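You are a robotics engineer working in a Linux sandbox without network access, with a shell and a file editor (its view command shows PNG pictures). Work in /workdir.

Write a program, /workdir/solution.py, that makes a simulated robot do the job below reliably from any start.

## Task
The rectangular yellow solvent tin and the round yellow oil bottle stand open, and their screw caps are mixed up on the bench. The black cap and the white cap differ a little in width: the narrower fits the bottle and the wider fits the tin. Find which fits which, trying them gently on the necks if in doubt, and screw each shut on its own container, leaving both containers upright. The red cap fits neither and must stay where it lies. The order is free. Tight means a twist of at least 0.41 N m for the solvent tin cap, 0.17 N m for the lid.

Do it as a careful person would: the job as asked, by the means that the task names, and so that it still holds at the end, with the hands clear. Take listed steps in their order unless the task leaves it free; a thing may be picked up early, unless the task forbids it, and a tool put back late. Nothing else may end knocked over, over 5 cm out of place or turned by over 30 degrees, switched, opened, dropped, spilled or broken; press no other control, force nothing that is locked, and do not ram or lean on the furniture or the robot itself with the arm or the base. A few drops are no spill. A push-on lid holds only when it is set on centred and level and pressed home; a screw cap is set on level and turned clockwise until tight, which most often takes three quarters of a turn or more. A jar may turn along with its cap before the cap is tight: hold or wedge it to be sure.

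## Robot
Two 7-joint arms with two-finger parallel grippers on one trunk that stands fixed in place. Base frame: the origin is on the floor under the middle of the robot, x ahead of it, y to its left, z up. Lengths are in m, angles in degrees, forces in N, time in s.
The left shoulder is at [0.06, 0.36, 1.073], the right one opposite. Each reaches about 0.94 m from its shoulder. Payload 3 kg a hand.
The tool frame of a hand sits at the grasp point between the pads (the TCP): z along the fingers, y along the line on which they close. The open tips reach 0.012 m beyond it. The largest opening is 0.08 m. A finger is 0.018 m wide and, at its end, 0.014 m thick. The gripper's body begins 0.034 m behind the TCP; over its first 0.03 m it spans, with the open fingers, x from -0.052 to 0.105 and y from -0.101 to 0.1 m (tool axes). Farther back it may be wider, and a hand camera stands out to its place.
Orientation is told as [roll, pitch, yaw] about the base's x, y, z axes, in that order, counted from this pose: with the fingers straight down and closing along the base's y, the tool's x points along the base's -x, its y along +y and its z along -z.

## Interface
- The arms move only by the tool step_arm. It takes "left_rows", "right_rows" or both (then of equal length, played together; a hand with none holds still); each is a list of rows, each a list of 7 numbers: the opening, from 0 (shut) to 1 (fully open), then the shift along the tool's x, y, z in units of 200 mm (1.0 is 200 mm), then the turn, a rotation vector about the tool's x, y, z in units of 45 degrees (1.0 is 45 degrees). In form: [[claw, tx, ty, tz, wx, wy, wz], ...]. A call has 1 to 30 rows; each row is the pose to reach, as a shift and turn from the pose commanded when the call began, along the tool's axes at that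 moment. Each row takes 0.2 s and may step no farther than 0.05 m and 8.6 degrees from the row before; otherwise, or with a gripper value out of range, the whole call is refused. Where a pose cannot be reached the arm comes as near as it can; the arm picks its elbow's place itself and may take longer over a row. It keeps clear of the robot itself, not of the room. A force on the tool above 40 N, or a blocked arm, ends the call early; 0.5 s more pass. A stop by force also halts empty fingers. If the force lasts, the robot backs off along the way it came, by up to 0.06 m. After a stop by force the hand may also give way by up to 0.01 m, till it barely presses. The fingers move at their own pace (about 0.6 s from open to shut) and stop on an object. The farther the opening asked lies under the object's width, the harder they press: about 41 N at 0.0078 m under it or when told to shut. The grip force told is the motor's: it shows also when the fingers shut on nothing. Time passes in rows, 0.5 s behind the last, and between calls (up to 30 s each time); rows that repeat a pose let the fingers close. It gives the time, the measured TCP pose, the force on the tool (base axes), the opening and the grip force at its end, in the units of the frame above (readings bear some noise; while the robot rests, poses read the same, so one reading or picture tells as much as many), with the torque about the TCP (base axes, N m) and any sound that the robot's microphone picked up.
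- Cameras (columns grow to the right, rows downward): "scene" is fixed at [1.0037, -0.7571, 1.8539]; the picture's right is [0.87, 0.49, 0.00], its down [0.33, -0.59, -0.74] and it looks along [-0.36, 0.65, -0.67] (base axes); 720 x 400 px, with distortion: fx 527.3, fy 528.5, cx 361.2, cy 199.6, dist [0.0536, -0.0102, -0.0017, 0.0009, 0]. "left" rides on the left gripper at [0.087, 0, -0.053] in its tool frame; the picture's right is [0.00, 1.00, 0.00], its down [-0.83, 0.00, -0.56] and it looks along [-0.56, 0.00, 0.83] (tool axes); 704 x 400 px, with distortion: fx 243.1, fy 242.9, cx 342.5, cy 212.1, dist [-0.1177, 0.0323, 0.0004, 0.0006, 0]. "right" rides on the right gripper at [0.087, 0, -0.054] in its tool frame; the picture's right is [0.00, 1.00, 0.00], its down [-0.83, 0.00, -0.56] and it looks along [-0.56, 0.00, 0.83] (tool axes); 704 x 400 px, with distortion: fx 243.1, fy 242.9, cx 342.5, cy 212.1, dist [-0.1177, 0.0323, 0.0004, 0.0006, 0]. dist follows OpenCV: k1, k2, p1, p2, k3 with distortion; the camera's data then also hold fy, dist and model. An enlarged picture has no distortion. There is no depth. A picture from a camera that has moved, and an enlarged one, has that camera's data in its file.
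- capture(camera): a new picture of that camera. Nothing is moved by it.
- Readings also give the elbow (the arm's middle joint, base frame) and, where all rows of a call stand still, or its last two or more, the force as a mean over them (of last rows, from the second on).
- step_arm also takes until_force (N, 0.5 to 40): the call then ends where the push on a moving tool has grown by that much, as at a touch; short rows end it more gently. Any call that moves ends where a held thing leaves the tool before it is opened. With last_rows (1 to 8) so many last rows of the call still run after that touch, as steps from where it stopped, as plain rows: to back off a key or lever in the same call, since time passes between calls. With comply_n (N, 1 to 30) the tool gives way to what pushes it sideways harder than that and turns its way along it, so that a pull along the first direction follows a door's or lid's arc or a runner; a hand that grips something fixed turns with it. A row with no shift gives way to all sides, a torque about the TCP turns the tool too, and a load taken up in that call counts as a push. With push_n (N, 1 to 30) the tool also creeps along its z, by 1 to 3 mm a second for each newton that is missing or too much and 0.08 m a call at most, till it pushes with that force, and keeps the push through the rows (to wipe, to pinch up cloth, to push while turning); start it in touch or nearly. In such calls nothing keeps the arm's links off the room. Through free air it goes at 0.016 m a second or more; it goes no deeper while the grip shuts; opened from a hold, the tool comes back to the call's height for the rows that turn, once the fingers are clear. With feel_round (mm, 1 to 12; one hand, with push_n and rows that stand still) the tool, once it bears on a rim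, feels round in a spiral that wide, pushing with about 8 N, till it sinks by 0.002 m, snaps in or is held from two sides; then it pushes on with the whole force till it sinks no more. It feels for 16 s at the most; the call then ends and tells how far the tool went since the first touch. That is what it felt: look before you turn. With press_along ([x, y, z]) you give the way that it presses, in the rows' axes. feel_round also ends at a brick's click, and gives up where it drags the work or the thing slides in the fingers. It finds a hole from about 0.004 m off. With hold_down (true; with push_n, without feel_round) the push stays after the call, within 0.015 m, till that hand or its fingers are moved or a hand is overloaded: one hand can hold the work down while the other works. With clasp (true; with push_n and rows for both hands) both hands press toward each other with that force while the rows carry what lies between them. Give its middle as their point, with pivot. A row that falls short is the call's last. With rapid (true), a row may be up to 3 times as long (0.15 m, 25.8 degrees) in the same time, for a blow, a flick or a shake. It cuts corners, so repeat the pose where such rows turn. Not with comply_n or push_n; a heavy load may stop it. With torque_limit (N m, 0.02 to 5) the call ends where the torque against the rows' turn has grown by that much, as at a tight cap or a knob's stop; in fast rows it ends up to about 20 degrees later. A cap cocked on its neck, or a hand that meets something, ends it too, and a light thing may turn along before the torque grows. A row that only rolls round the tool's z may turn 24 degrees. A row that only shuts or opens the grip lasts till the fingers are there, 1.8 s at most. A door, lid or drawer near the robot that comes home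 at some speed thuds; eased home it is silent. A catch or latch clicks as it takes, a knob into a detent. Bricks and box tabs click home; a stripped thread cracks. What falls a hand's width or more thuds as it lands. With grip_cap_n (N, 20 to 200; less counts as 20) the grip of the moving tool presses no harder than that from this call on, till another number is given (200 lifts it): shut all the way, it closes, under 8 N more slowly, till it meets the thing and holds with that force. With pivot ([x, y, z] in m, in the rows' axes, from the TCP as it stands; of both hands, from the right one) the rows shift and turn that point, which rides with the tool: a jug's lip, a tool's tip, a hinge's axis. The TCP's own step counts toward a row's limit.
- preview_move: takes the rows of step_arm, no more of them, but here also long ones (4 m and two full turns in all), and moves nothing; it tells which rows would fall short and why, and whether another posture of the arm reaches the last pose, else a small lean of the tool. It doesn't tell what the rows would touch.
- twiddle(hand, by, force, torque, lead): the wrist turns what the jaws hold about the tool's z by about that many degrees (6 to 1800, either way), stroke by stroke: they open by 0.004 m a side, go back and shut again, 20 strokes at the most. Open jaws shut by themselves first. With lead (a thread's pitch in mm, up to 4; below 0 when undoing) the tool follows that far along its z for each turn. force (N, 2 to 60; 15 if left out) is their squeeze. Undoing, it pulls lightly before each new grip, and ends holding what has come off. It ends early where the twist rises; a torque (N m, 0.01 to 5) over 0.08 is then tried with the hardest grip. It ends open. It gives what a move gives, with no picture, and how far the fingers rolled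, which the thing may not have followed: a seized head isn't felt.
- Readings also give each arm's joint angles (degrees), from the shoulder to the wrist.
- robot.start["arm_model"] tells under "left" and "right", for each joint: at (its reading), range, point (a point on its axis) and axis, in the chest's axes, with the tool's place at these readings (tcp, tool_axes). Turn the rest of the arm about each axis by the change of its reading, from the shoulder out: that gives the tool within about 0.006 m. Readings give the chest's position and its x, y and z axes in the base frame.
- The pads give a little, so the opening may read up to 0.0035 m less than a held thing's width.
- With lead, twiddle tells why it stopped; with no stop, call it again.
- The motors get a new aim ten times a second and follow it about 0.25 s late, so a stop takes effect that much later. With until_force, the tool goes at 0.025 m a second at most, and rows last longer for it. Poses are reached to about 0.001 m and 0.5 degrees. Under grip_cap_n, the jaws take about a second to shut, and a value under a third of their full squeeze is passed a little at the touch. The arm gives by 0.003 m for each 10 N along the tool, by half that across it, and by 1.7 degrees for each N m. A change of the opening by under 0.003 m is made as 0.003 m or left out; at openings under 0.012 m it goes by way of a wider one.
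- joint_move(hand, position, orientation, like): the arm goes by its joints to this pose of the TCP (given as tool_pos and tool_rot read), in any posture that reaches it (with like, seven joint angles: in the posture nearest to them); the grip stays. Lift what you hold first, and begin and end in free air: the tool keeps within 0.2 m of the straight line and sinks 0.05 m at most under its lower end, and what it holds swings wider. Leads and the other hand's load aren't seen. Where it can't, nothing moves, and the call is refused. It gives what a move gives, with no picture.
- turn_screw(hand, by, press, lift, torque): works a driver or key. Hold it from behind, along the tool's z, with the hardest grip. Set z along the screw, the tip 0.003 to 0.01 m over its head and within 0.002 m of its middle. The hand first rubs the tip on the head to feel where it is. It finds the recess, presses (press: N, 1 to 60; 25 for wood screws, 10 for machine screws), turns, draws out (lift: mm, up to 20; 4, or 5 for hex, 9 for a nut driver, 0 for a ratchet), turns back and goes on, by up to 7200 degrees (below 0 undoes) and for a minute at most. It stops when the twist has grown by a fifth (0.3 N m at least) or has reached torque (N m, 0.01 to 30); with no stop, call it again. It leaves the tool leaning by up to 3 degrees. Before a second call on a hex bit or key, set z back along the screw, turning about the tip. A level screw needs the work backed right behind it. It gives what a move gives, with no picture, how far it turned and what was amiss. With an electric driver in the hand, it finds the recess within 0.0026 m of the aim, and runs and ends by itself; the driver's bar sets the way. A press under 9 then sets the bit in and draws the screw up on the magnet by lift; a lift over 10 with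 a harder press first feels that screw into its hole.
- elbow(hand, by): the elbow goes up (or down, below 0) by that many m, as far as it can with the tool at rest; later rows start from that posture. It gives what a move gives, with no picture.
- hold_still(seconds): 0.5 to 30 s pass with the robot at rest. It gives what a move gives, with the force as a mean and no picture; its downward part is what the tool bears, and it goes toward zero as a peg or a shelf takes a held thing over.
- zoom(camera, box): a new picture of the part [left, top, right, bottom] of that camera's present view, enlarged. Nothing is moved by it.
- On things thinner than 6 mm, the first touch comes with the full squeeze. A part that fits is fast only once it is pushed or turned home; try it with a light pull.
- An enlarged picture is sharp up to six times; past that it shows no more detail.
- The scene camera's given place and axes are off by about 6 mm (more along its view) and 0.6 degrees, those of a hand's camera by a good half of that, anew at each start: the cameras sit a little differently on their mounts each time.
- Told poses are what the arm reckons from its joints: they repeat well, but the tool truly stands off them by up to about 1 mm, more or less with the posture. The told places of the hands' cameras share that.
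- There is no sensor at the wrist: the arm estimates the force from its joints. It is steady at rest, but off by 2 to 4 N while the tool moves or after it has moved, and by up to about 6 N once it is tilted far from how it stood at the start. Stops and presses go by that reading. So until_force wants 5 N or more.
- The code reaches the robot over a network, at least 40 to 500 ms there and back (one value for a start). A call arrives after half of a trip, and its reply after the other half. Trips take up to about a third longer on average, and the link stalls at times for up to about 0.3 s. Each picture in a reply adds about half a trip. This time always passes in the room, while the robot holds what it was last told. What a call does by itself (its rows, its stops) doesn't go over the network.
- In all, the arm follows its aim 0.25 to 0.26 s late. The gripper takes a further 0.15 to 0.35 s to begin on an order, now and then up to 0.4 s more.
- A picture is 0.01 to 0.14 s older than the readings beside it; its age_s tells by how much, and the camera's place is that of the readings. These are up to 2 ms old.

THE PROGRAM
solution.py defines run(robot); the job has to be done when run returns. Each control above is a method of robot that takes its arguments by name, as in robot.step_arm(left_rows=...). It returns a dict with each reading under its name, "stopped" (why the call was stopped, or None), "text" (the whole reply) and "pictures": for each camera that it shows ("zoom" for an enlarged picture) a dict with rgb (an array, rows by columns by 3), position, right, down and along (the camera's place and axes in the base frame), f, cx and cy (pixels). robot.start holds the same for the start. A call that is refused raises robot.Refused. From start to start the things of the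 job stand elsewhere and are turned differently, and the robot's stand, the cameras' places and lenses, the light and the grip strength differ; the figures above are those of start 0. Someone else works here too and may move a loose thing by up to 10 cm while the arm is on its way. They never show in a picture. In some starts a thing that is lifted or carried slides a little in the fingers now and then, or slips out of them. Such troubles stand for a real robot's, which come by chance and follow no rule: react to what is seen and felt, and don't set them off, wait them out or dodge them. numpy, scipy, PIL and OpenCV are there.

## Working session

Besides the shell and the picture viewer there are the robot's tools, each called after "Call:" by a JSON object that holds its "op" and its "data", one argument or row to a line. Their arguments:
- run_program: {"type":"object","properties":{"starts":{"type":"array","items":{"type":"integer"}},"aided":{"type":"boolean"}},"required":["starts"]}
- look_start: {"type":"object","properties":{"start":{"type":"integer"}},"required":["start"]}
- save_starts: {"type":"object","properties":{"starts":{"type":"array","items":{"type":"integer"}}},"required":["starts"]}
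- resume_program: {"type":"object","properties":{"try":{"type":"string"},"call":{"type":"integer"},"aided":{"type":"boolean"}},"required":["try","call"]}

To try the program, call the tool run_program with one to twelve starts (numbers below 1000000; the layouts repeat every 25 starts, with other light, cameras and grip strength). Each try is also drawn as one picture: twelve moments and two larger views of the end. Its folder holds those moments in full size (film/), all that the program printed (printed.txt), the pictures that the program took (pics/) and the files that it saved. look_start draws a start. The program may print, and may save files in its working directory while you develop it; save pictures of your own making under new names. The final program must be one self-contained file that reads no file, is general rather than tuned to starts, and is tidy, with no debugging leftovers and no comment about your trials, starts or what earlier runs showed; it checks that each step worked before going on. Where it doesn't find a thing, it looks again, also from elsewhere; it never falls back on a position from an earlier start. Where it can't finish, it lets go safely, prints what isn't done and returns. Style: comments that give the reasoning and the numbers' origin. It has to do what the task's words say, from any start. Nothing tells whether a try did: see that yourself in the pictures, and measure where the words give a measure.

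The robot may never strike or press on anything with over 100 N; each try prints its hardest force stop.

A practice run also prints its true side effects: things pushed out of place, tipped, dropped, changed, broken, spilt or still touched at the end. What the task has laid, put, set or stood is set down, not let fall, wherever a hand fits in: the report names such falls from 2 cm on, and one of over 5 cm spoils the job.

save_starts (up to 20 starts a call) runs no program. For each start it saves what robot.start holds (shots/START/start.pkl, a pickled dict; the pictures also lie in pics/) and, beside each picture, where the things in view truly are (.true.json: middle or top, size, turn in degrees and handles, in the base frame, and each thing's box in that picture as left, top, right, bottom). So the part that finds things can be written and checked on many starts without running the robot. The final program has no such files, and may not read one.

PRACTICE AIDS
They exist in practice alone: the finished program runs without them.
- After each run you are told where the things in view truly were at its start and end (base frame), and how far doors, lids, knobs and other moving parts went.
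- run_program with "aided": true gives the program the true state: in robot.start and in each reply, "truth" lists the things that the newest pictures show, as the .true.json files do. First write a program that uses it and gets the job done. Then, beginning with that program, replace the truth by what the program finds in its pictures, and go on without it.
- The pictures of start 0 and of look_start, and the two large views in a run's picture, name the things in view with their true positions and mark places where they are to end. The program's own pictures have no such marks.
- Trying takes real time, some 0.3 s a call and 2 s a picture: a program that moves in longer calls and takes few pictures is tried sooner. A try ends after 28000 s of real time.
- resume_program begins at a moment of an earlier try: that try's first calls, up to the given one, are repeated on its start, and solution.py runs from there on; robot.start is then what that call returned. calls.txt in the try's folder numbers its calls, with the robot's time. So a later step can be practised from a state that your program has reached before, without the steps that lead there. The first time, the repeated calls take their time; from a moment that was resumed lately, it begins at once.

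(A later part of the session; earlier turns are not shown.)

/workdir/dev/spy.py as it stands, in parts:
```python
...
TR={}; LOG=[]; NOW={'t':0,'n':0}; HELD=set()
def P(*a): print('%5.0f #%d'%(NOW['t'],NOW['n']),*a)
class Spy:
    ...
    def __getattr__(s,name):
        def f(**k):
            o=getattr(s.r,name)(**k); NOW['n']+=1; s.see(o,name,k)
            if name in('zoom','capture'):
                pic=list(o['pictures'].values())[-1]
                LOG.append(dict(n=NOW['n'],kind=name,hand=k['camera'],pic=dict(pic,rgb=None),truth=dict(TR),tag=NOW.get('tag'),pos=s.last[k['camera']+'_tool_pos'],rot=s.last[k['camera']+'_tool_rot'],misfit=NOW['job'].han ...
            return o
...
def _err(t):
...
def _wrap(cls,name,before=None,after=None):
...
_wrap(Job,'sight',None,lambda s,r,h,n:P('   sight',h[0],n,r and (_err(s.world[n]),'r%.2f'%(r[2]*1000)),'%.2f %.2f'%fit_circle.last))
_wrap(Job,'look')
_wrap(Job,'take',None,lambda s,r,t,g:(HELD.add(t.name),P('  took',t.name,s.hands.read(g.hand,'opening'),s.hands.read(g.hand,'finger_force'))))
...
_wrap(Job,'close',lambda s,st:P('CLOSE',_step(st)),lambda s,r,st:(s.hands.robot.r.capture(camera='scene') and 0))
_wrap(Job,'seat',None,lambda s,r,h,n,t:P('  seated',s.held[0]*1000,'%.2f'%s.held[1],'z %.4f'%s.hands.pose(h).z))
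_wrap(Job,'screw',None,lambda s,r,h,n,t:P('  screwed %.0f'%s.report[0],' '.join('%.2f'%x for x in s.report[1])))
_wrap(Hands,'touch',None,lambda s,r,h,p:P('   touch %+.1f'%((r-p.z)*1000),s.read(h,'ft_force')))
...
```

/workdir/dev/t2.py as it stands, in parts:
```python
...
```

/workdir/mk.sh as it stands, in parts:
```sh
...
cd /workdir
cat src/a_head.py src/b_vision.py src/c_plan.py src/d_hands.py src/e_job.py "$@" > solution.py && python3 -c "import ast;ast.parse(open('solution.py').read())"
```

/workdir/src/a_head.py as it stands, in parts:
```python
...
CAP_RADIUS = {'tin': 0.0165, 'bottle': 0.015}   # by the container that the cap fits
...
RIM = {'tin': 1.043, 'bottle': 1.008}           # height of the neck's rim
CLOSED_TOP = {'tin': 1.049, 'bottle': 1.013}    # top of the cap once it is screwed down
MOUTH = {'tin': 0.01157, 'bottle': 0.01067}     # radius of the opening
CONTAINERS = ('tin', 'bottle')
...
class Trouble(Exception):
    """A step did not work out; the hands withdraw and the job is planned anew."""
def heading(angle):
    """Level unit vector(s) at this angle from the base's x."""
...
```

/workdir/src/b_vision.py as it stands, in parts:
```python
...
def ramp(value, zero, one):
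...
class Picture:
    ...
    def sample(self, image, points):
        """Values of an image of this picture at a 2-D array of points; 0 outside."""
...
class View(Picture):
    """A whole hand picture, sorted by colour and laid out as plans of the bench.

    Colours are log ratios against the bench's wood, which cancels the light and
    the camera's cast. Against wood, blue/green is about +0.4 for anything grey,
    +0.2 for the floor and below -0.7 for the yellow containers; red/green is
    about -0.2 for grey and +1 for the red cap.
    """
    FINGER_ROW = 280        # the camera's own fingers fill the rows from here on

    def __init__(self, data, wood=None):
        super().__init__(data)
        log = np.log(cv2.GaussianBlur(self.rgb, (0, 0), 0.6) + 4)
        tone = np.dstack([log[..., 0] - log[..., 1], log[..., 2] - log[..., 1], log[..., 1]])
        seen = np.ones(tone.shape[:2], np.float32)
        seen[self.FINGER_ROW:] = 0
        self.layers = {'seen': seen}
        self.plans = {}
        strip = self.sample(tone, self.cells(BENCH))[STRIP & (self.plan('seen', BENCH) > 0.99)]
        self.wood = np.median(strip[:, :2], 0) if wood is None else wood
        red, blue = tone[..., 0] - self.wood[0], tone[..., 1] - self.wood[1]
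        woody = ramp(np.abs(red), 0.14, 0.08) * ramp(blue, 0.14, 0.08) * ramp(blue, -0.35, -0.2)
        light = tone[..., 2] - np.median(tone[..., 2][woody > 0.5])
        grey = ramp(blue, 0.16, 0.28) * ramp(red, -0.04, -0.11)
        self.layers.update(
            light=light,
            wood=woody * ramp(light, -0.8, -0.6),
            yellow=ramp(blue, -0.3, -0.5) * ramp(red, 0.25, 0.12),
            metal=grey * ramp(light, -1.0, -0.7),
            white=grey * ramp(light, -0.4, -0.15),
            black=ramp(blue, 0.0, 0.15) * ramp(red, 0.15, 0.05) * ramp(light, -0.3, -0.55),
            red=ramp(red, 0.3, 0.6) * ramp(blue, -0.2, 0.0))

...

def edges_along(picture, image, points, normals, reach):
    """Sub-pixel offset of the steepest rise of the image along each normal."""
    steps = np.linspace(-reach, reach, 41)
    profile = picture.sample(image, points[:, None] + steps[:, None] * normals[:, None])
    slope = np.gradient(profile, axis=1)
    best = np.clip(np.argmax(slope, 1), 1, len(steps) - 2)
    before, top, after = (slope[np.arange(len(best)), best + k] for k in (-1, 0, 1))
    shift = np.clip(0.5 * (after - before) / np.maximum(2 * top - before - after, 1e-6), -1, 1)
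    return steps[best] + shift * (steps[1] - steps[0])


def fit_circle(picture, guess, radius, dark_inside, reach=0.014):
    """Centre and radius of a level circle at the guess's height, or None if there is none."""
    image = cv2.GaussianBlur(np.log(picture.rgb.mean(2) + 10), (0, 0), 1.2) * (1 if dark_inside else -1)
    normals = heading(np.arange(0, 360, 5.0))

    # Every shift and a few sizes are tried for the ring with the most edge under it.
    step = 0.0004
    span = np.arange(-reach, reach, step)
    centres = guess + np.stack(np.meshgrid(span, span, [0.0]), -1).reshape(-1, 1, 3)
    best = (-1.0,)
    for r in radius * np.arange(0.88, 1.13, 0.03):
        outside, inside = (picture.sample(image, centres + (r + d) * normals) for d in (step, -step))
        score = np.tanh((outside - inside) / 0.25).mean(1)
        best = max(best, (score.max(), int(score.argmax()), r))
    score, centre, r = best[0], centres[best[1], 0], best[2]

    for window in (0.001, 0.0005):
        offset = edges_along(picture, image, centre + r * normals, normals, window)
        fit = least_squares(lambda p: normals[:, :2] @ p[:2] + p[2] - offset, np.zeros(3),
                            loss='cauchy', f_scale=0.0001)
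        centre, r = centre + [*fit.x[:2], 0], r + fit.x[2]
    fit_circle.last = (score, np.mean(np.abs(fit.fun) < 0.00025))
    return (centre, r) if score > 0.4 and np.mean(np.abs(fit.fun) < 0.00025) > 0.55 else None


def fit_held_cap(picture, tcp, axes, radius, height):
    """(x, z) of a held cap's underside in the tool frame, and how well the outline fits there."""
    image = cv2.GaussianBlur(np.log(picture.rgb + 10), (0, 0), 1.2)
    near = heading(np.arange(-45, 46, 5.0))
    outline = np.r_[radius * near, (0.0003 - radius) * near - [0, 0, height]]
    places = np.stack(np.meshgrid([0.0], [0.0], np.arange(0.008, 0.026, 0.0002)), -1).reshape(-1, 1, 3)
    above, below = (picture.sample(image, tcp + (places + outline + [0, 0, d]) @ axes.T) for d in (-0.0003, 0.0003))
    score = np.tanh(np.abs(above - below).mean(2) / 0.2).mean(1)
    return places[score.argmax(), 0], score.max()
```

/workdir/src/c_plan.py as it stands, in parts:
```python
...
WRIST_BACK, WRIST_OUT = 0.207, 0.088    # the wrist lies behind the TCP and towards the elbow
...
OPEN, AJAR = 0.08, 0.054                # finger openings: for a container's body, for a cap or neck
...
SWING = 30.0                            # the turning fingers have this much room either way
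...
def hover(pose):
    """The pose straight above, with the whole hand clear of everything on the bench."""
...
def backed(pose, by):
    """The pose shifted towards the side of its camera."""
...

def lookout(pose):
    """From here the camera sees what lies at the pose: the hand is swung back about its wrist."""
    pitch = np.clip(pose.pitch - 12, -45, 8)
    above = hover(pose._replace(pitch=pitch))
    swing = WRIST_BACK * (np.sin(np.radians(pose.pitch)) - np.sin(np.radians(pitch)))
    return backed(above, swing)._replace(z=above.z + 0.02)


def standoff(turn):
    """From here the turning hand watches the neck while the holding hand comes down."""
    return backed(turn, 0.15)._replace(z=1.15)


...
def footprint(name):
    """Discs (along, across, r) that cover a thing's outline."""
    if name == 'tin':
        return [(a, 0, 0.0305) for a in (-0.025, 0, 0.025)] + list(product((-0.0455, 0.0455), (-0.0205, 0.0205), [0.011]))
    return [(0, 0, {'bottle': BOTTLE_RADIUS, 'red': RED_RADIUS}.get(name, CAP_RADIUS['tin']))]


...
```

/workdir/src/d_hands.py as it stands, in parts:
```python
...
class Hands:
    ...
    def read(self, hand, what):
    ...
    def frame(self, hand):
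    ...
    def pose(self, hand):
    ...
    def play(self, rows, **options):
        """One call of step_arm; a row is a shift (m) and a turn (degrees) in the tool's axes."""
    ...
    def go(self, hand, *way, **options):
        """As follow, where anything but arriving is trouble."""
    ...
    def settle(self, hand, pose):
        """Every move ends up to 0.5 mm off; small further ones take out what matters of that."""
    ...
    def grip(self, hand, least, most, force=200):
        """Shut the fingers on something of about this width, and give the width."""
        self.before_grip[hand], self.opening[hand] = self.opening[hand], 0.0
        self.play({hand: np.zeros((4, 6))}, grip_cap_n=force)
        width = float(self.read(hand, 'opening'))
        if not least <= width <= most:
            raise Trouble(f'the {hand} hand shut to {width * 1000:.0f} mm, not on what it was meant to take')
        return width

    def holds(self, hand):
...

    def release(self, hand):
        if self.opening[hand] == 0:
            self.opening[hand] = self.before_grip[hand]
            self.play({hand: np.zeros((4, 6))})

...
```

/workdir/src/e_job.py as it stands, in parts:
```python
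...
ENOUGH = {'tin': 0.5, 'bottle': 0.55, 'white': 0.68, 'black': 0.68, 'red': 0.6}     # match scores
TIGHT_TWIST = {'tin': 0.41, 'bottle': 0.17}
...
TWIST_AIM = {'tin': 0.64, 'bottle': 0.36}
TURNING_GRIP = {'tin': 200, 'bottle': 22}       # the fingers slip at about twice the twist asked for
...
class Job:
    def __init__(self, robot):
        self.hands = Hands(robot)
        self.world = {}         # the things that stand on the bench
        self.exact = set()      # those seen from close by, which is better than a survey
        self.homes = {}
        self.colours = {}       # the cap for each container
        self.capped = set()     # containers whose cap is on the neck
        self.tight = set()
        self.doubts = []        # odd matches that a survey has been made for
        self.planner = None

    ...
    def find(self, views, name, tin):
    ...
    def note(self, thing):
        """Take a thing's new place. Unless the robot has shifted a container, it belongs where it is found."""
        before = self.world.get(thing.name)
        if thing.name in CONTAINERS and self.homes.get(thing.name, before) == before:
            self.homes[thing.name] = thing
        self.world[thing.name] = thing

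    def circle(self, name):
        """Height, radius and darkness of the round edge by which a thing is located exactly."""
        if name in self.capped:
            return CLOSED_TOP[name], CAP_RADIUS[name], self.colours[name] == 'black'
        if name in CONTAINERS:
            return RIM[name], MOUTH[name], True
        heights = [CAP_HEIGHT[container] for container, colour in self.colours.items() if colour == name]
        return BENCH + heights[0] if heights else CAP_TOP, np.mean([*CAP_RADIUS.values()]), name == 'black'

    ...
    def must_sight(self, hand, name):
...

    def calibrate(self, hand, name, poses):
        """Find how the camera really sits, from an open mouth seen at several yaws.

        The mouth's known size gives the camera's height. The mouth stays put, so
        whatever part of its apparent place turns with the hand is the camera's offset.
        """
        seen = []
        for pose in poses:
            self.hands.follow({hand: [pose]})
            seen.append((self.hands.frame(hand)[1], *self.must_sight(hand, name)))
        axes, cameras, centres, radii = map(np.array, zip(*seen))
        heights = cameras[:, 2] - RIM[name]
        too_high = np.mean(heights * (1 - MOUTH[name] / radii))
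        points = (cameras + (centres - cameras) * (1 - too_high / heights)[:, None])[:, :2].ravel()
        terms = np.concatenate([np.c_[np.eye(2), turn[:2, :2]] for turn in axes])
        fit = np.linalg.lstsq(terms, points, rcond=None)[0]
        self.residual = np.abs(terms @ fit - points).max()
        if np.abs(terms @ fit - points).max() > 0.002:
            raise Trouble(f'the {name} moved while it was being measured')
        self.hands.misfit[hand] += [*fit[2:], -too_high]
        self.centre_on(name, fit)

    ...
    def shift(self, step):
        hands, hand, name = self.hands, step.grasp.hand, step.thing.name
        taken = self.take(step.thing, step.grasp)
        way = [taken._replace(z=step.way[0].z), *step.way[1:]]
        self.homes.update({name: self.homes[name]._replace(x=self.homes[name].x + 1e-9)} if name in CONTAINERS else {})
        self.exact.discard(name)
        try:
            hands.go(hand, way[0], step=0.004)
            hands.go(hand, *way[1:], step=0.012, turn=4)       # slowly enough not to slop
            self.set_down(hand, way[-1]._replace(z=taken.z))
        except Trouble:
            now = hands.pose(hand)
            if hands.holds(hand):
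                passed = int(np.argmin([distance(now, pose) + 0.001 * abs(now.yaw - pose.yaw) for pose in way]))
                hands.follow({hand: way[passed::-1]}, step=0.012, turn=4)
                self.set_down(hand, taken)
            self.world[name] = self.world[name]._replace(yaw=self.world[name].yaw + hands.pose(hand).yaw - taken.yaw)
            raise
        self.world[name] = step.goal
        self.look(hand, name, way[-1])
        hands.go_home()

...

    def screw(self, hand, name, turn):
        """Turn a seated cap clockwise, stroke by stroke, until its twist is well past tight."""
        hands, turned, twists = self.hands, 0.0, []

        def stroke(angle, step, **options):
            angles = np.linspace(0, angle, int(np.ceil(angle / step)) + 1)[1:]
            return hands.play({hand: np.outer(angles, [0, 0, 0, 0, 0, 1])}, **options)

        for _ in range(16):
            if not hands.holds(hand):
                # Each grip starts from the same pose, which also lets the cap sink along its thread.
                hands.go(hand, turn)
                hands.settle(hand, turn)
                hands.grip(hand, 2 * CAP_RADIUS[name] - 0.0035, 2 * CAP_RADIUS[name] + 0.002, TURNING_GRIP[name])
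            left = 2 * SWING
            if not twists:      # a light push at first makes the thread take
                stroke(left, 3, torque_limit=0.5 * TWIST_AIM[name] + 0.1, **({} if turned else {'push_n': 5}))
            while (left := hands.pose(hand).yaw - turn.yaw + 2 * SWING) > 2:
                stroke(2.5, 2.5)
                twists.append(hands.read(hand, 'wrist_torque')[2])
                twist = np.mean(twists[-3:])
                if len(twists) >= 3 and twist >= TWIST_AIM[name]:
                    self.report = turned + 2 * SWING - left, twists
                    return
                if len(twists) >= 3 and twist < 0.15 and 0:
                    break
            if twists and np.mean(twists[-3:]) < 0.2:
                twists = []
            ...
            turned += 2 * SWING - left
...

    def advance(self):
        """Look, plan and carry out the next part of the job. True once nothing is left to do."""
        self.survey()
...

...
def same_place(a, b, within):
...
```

View /workdir/v/a.png

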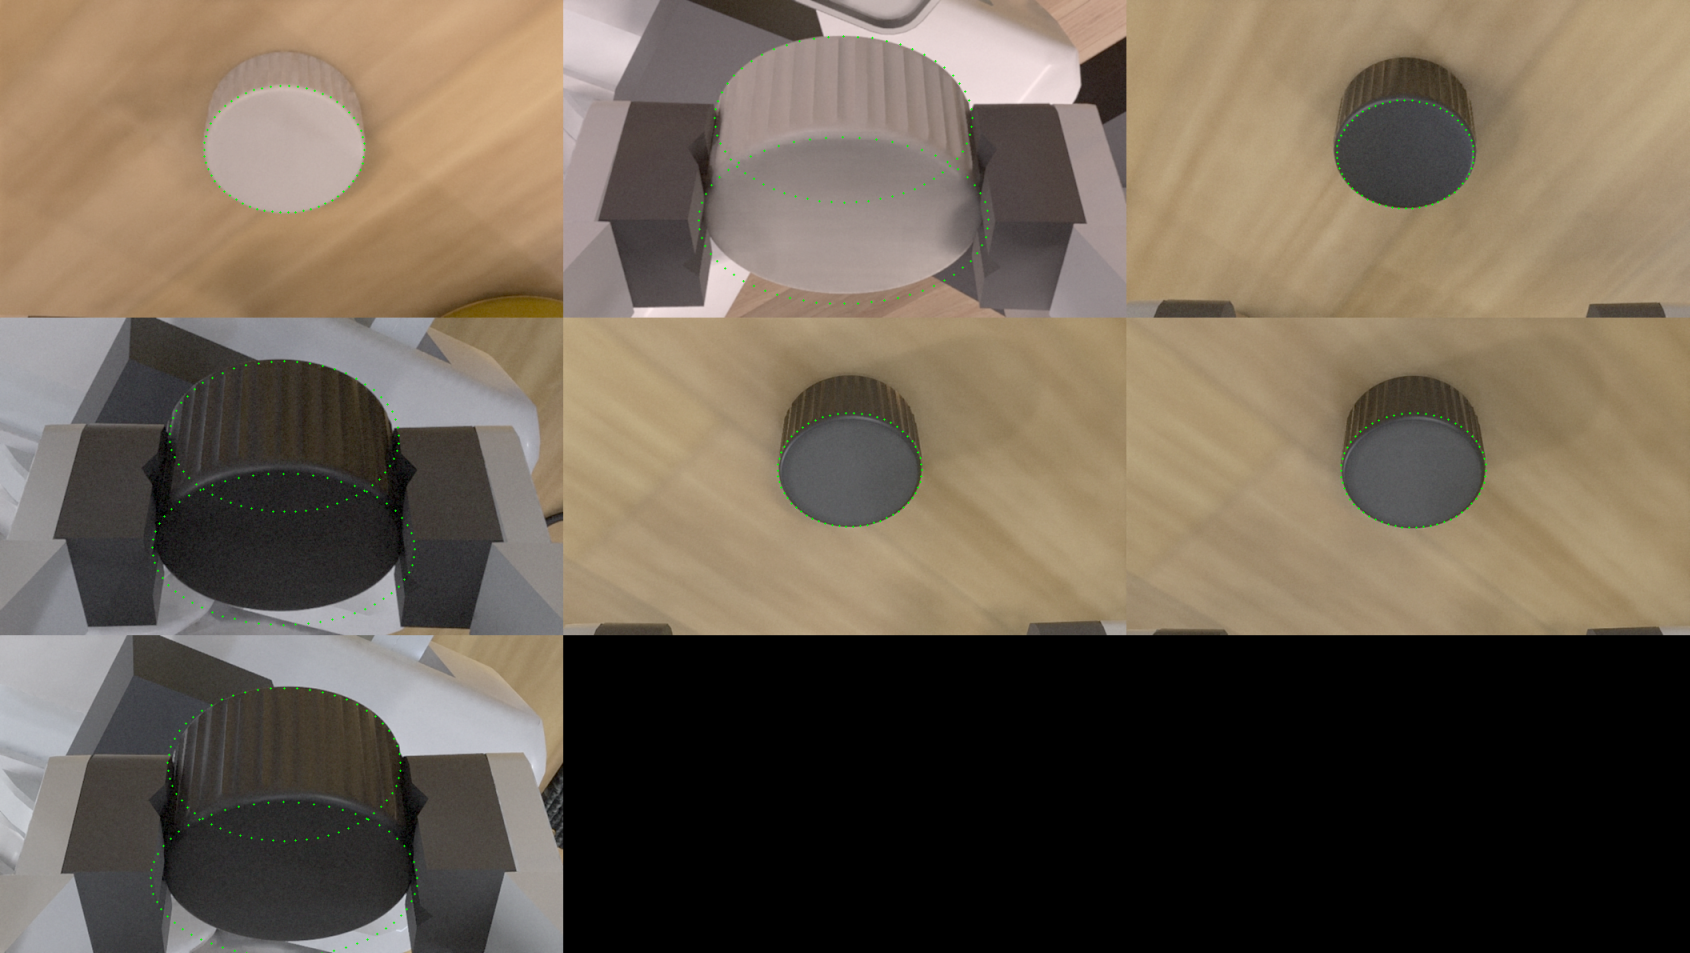

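```bash
cd /workdir; python3 - <<'EOF'
def sub(p,a,b,n=1):
    s=open(p).read(); assert a in s,(p,a); open(p,'w').write(s.replace(a,b,n))
def between(p,a,b,new):
    s=open(p).read(); i=s.index(a); j=s.index(b,i); open(p,'w').write(s[:i]+new+s[j:])
sub('src/a_head.py',"CLOSED_TOP = {'tin': 1.049, 'bottle': 1.013}    # top of the cap once it is screwed down\n","")
p='src/b_vision.py'
sub(p,"    FINGER_ROW = 280        # the camera's own fingers fill the rows from here on\n","")
sub(p,"""        seen[self.FINGER_ROW:] = 0
""","""        rows, columns = np.indices(seen.shape) - self.centre[::-1, None, None]
        seen[(rows > 62) & (np.abs(columns) > 52)] = 0      # the hand's own fingers, opened
""")
between(p,'def edges_along','def fit_held_cap','''def edges_along(picture, image, points, normals, reach):
    """Sub-pixel offset of the steepest rise of the image along each normal, and that rise."""
    steps = np.linspace(-reach, reach, 41)
    profile = picture.sample(image, points[:, None] + steps[:, None] * normals[:, None])
    slope = np.gradient(profile, axis=1)
    best = np.clip(np.argmax(slope, 1), 1, len(steps) - 2)
    before, top, after = (slope[np.arange(len(best)), best + k] for k in (-1, 0, 1))
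    shift = np.clip(0.5 * (after - before) / np.maximum(2 * top - before - after, 1e-6), -1, 1)
    return steps[best] + shift * (steps[1] - steps[0]), top


def fit_circle(picture, guess, radius, dark_inside, reach=0.014):
    """Centre and radius of a level circle at the guess's height, or None if there is none."""
    image = cv2.GaussianBlur(np.log(picture.rgb.mean(2) + 10), (0, 0), 1.2) * (1 if dark_inside else -1)
    normals = heading(np.arange(0, 360, 5.0))

    # Every shift and a few sizes are tried for the ring with the most edge under it.
    step = 0.0004
    span = np.arange(-reach, reach, step)
    centres = guess + np.stack(np.meshgrid(span, span, [0.0]), -1).reshape(-1, 1, 3)
    best = (-1.0,)
    for r in radius * np.arange(0.91, 1.1, 0.03):
        outside, inside = (picture.sample(image, centres + (r + d) * normals) for d in (step, -step))
        score = np.tanh((outside - inside) / 0.25).mean(1)
        best = max(best, (score.max(), int(score.argmax()), r))
    score, centre, r = best[0], centres[best[1], 0], best[2]

    for window in (0.001, 0.001, 0.0005):
        offset, rise = edges_along(picture, image, centre + r * normals, normals, window)
        weight = ramp(rise, 0.2 * np.median(rise), 0.8 * np.median(rise) + 1e-6)    # faint edges mislead
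        fit = least_squares(lambda p: weight * (normals[:, :2] @ p[:2] + p[2] - offset), np.zeros(3),
                            loss='cauchy', f_scale=0.0001)
        centre, r = centre + [*fit.x[:2], 0], r + fit.x[2]
    agreeing = np.mean((np.abs(fit.fun) < 0.00025) & (weight > 0.3))
    fit_circle.last = (score, agreeing)
    return (centre, r) if score > 0.45 and agreeing > 0.55 else None


''')
between(p,'def fit_held_cap','    image = cv2.GaussianBlur(np.log(picture.rgb + 10)','''def fit_held_cap(picture, tcp, axes, radius, height):
    """(x, z) of a held cap's underside in the tool frame, and how well the outline fits there."""
''')
sub(p,"outline = np.r_[radius * near, (0.0003 - radius) * near - [0, 0, height]]","outline = np.r_[(radius - 0.0005) * near, (0.0012 - radius) * near - [0, 0, height]]")
p='src/c_plan.py'
between(p,'def lookout','def standoff','''def lookout(pose):
    """From here the camera sees what lies at the pose; a leaning hand is partly righted about its wrist."""
    above = hover(pose._replace(pitch=0.6 * pose.pitch))
    swing = WRIST_BACK * (np.sin(np.radians(pose.pitch)) - np.sin(np.radians(above.pitch)))
    return backed(above, swing)._replace(z=above.z + 0.04)


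''')
p='src/e_job.py'
sub(p,"""        if name in self.capped:
            return CLOSED_TOP[name], CAP_RADIUS[name], self.colours[name] == 'black'
""","")
between(p,"        if name == 'tin':\n            found, score = self.find(views, name, tin)","    def calibrate","""        if name in self.capped or name == 'tin':
            found, score = self.find(views, name, tin)
            self.seen = found, score
            if score < ENOUGH[name] - 0.1 or not same_place(found, self.world[name], 0.02):
                raise Trouble(f'the {name} is not where it was')
            if name not in self.capped or name not in self.exact or not same_place(found, self.world[name], 0.005):
                self.note(found)
        if name not in self.capped:
            self.must_sight(hand, name)

""")
between(p,"        before = self.world.get(thing.name)","        self.world[thing.name] = thing","""        if thing.name in CONTAINERS and thing.name not in self.shifted:
            self.homes[thing.name] = thing
""")
sub(p,"        self.homes.update({name: self.homes[name]._replace(x=self.homes[name].x + 1e-9)} if name in CONTAINERS else {})\n","        self.shifted.add(name)\n")
sub(p,"        self.homes = {}\n","        self.homes = {}\n        self.shifted = set()\n")
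between(p,"    def screw(","    def advance",'''    def screw(self, hand, name, turn):
        """Turn a seated cap clockwise, stroke by stroke, until its twist is well past tight."""
        hands, width, turned, twists = self.hands, 2 * CAP_RADIUS[name], 0.0, [0.0]
        while turned < 1080:
            yaw = hands.pose(hand).yaw
            left = yaw - turn.yaw + 2 * SWING
            if left < 3 or not hands.holds(hand):
                hands.release(hand, width + 0.012)
                hands.go(hand, turn, turn=15)
                hands.settle(hand, turn)
                hands.grip(hand, width - 0.0035, width + 0.002, TURNING_GRIP[name])
                continue
            if twists[-1] < 0.2:        # still running free; at first a light push makes the thread take
                angles = np.linspace(0, left, int(left / 3) + 2)[1:]
                options = {'torque_limit': 0.5 * TWIST_AIM[name] + 0.1, **({} if turned else {'push_n': 5})}
            else:
                angles, options = [2.5], {}
            hands.play({hand: np.outer(angles, [0, 0, 0, 0, 0, 1])}, **options)
            turned += max(yaw - hands.pose(hand).yaw, 1)
            twists.append(hands.read(hand, 'wrist_torque')[2])
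            self.report.append((turned, twists[-1]))
            slipping = len(twists) > 20 and np.mean(twists[-20:]) > TIGHT_TWIST[name] + 0.12
            if np.mean(twists[-3:]) >= TWIST_AIM[name] and len(twists) > 3 or slipping:
                return
        raise Trouble(f'the cap on the {name} does not get tight')

''')
p='src/d_hands.py'
sub(p,"""    def release(self, hand):
        if self.opening[hand] == 0:
            self.opening[hand] = self.before_grip[hand]
""","""    def release(self, hand, opening=None):
        \"\"\"Open the fingers, as far as they were before the grip unless told otherwise.\"\"\"
        if self.opening[hand] == 0:
            self.opening[hand] = opening or self.before_grip[hand]
""")
sub(p,"        self.before_grip[hand], self.opening[hand] = self.opening[hand], 0.0\n","        self.before_grip[hand], self.opening[hand] = max(self.opening[hand], AJAR), 0.0\n")
p='dev/spy.py'
sub(p,"_wrap(Job,'screw',None,lambda s,r,h,n,t:P('  screwed %.0f'%s.report[0],' '.join('%.2f'%x for x in s.report[1])))","_wrap(Job,'screw',lambda s,*a:setattr(s,'report',[]),lambda s,r,h,n,t:P('  screwed',' '.join('%.0f:%.2f'%x for x in s.report)))")
sub(p,"_wrap(Job,'look')","_wrap(Job,'look',lambda s,*a:setattr(s,'seen',None),lambda s,r,*a:s.seen and P('   look',s.seen[0].name,_err(s.seen[0]),'%.2f'%s.seen[1]))")
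sub(p,"'z %.4f'%s.hands.pose(h).z))","'z %.4f'%s.hands.pose(h).z,NOW.get('held')))")
sub(p,"                pic=list(o['pictures'].values())[-1]\n","""                pic=list(o['pictures'].values())[-1]; tag=NOW.get('tag') or ''
                if 'seat' in tag and 'sight' not in tag:
                    t=TR['white' if tag.endswith('tin') else 'black']; p,R=NOW['job'].hands.frame(k['camera']); NOW['held']=((np.array(t['centre'])-p)@R*1000,t['tilt'])
""")
EOF
./mk.sh dev/spy.py; python3 dev/t2.py runs/013_start12 runs/013_start7
```

```text
[ 0.   0.  14.6] 0.93859524 [-0.4  0.2  7.8] 0 [1.083, 1.097] [0.6134, 0.0749, 1.0978]
[ 0.   0.  15.8] 0.8487855 [-0.9  0.4  7.5] 1 [1.047, 1.063] [0.6204, -0.1472, 1.0625]
[ 0.   0.  15.6] 0.82284343 [-1.4 -0.6  8.3] 0 [1.048, 1.065] [0.7092, -0.0255, 1.0643]
```

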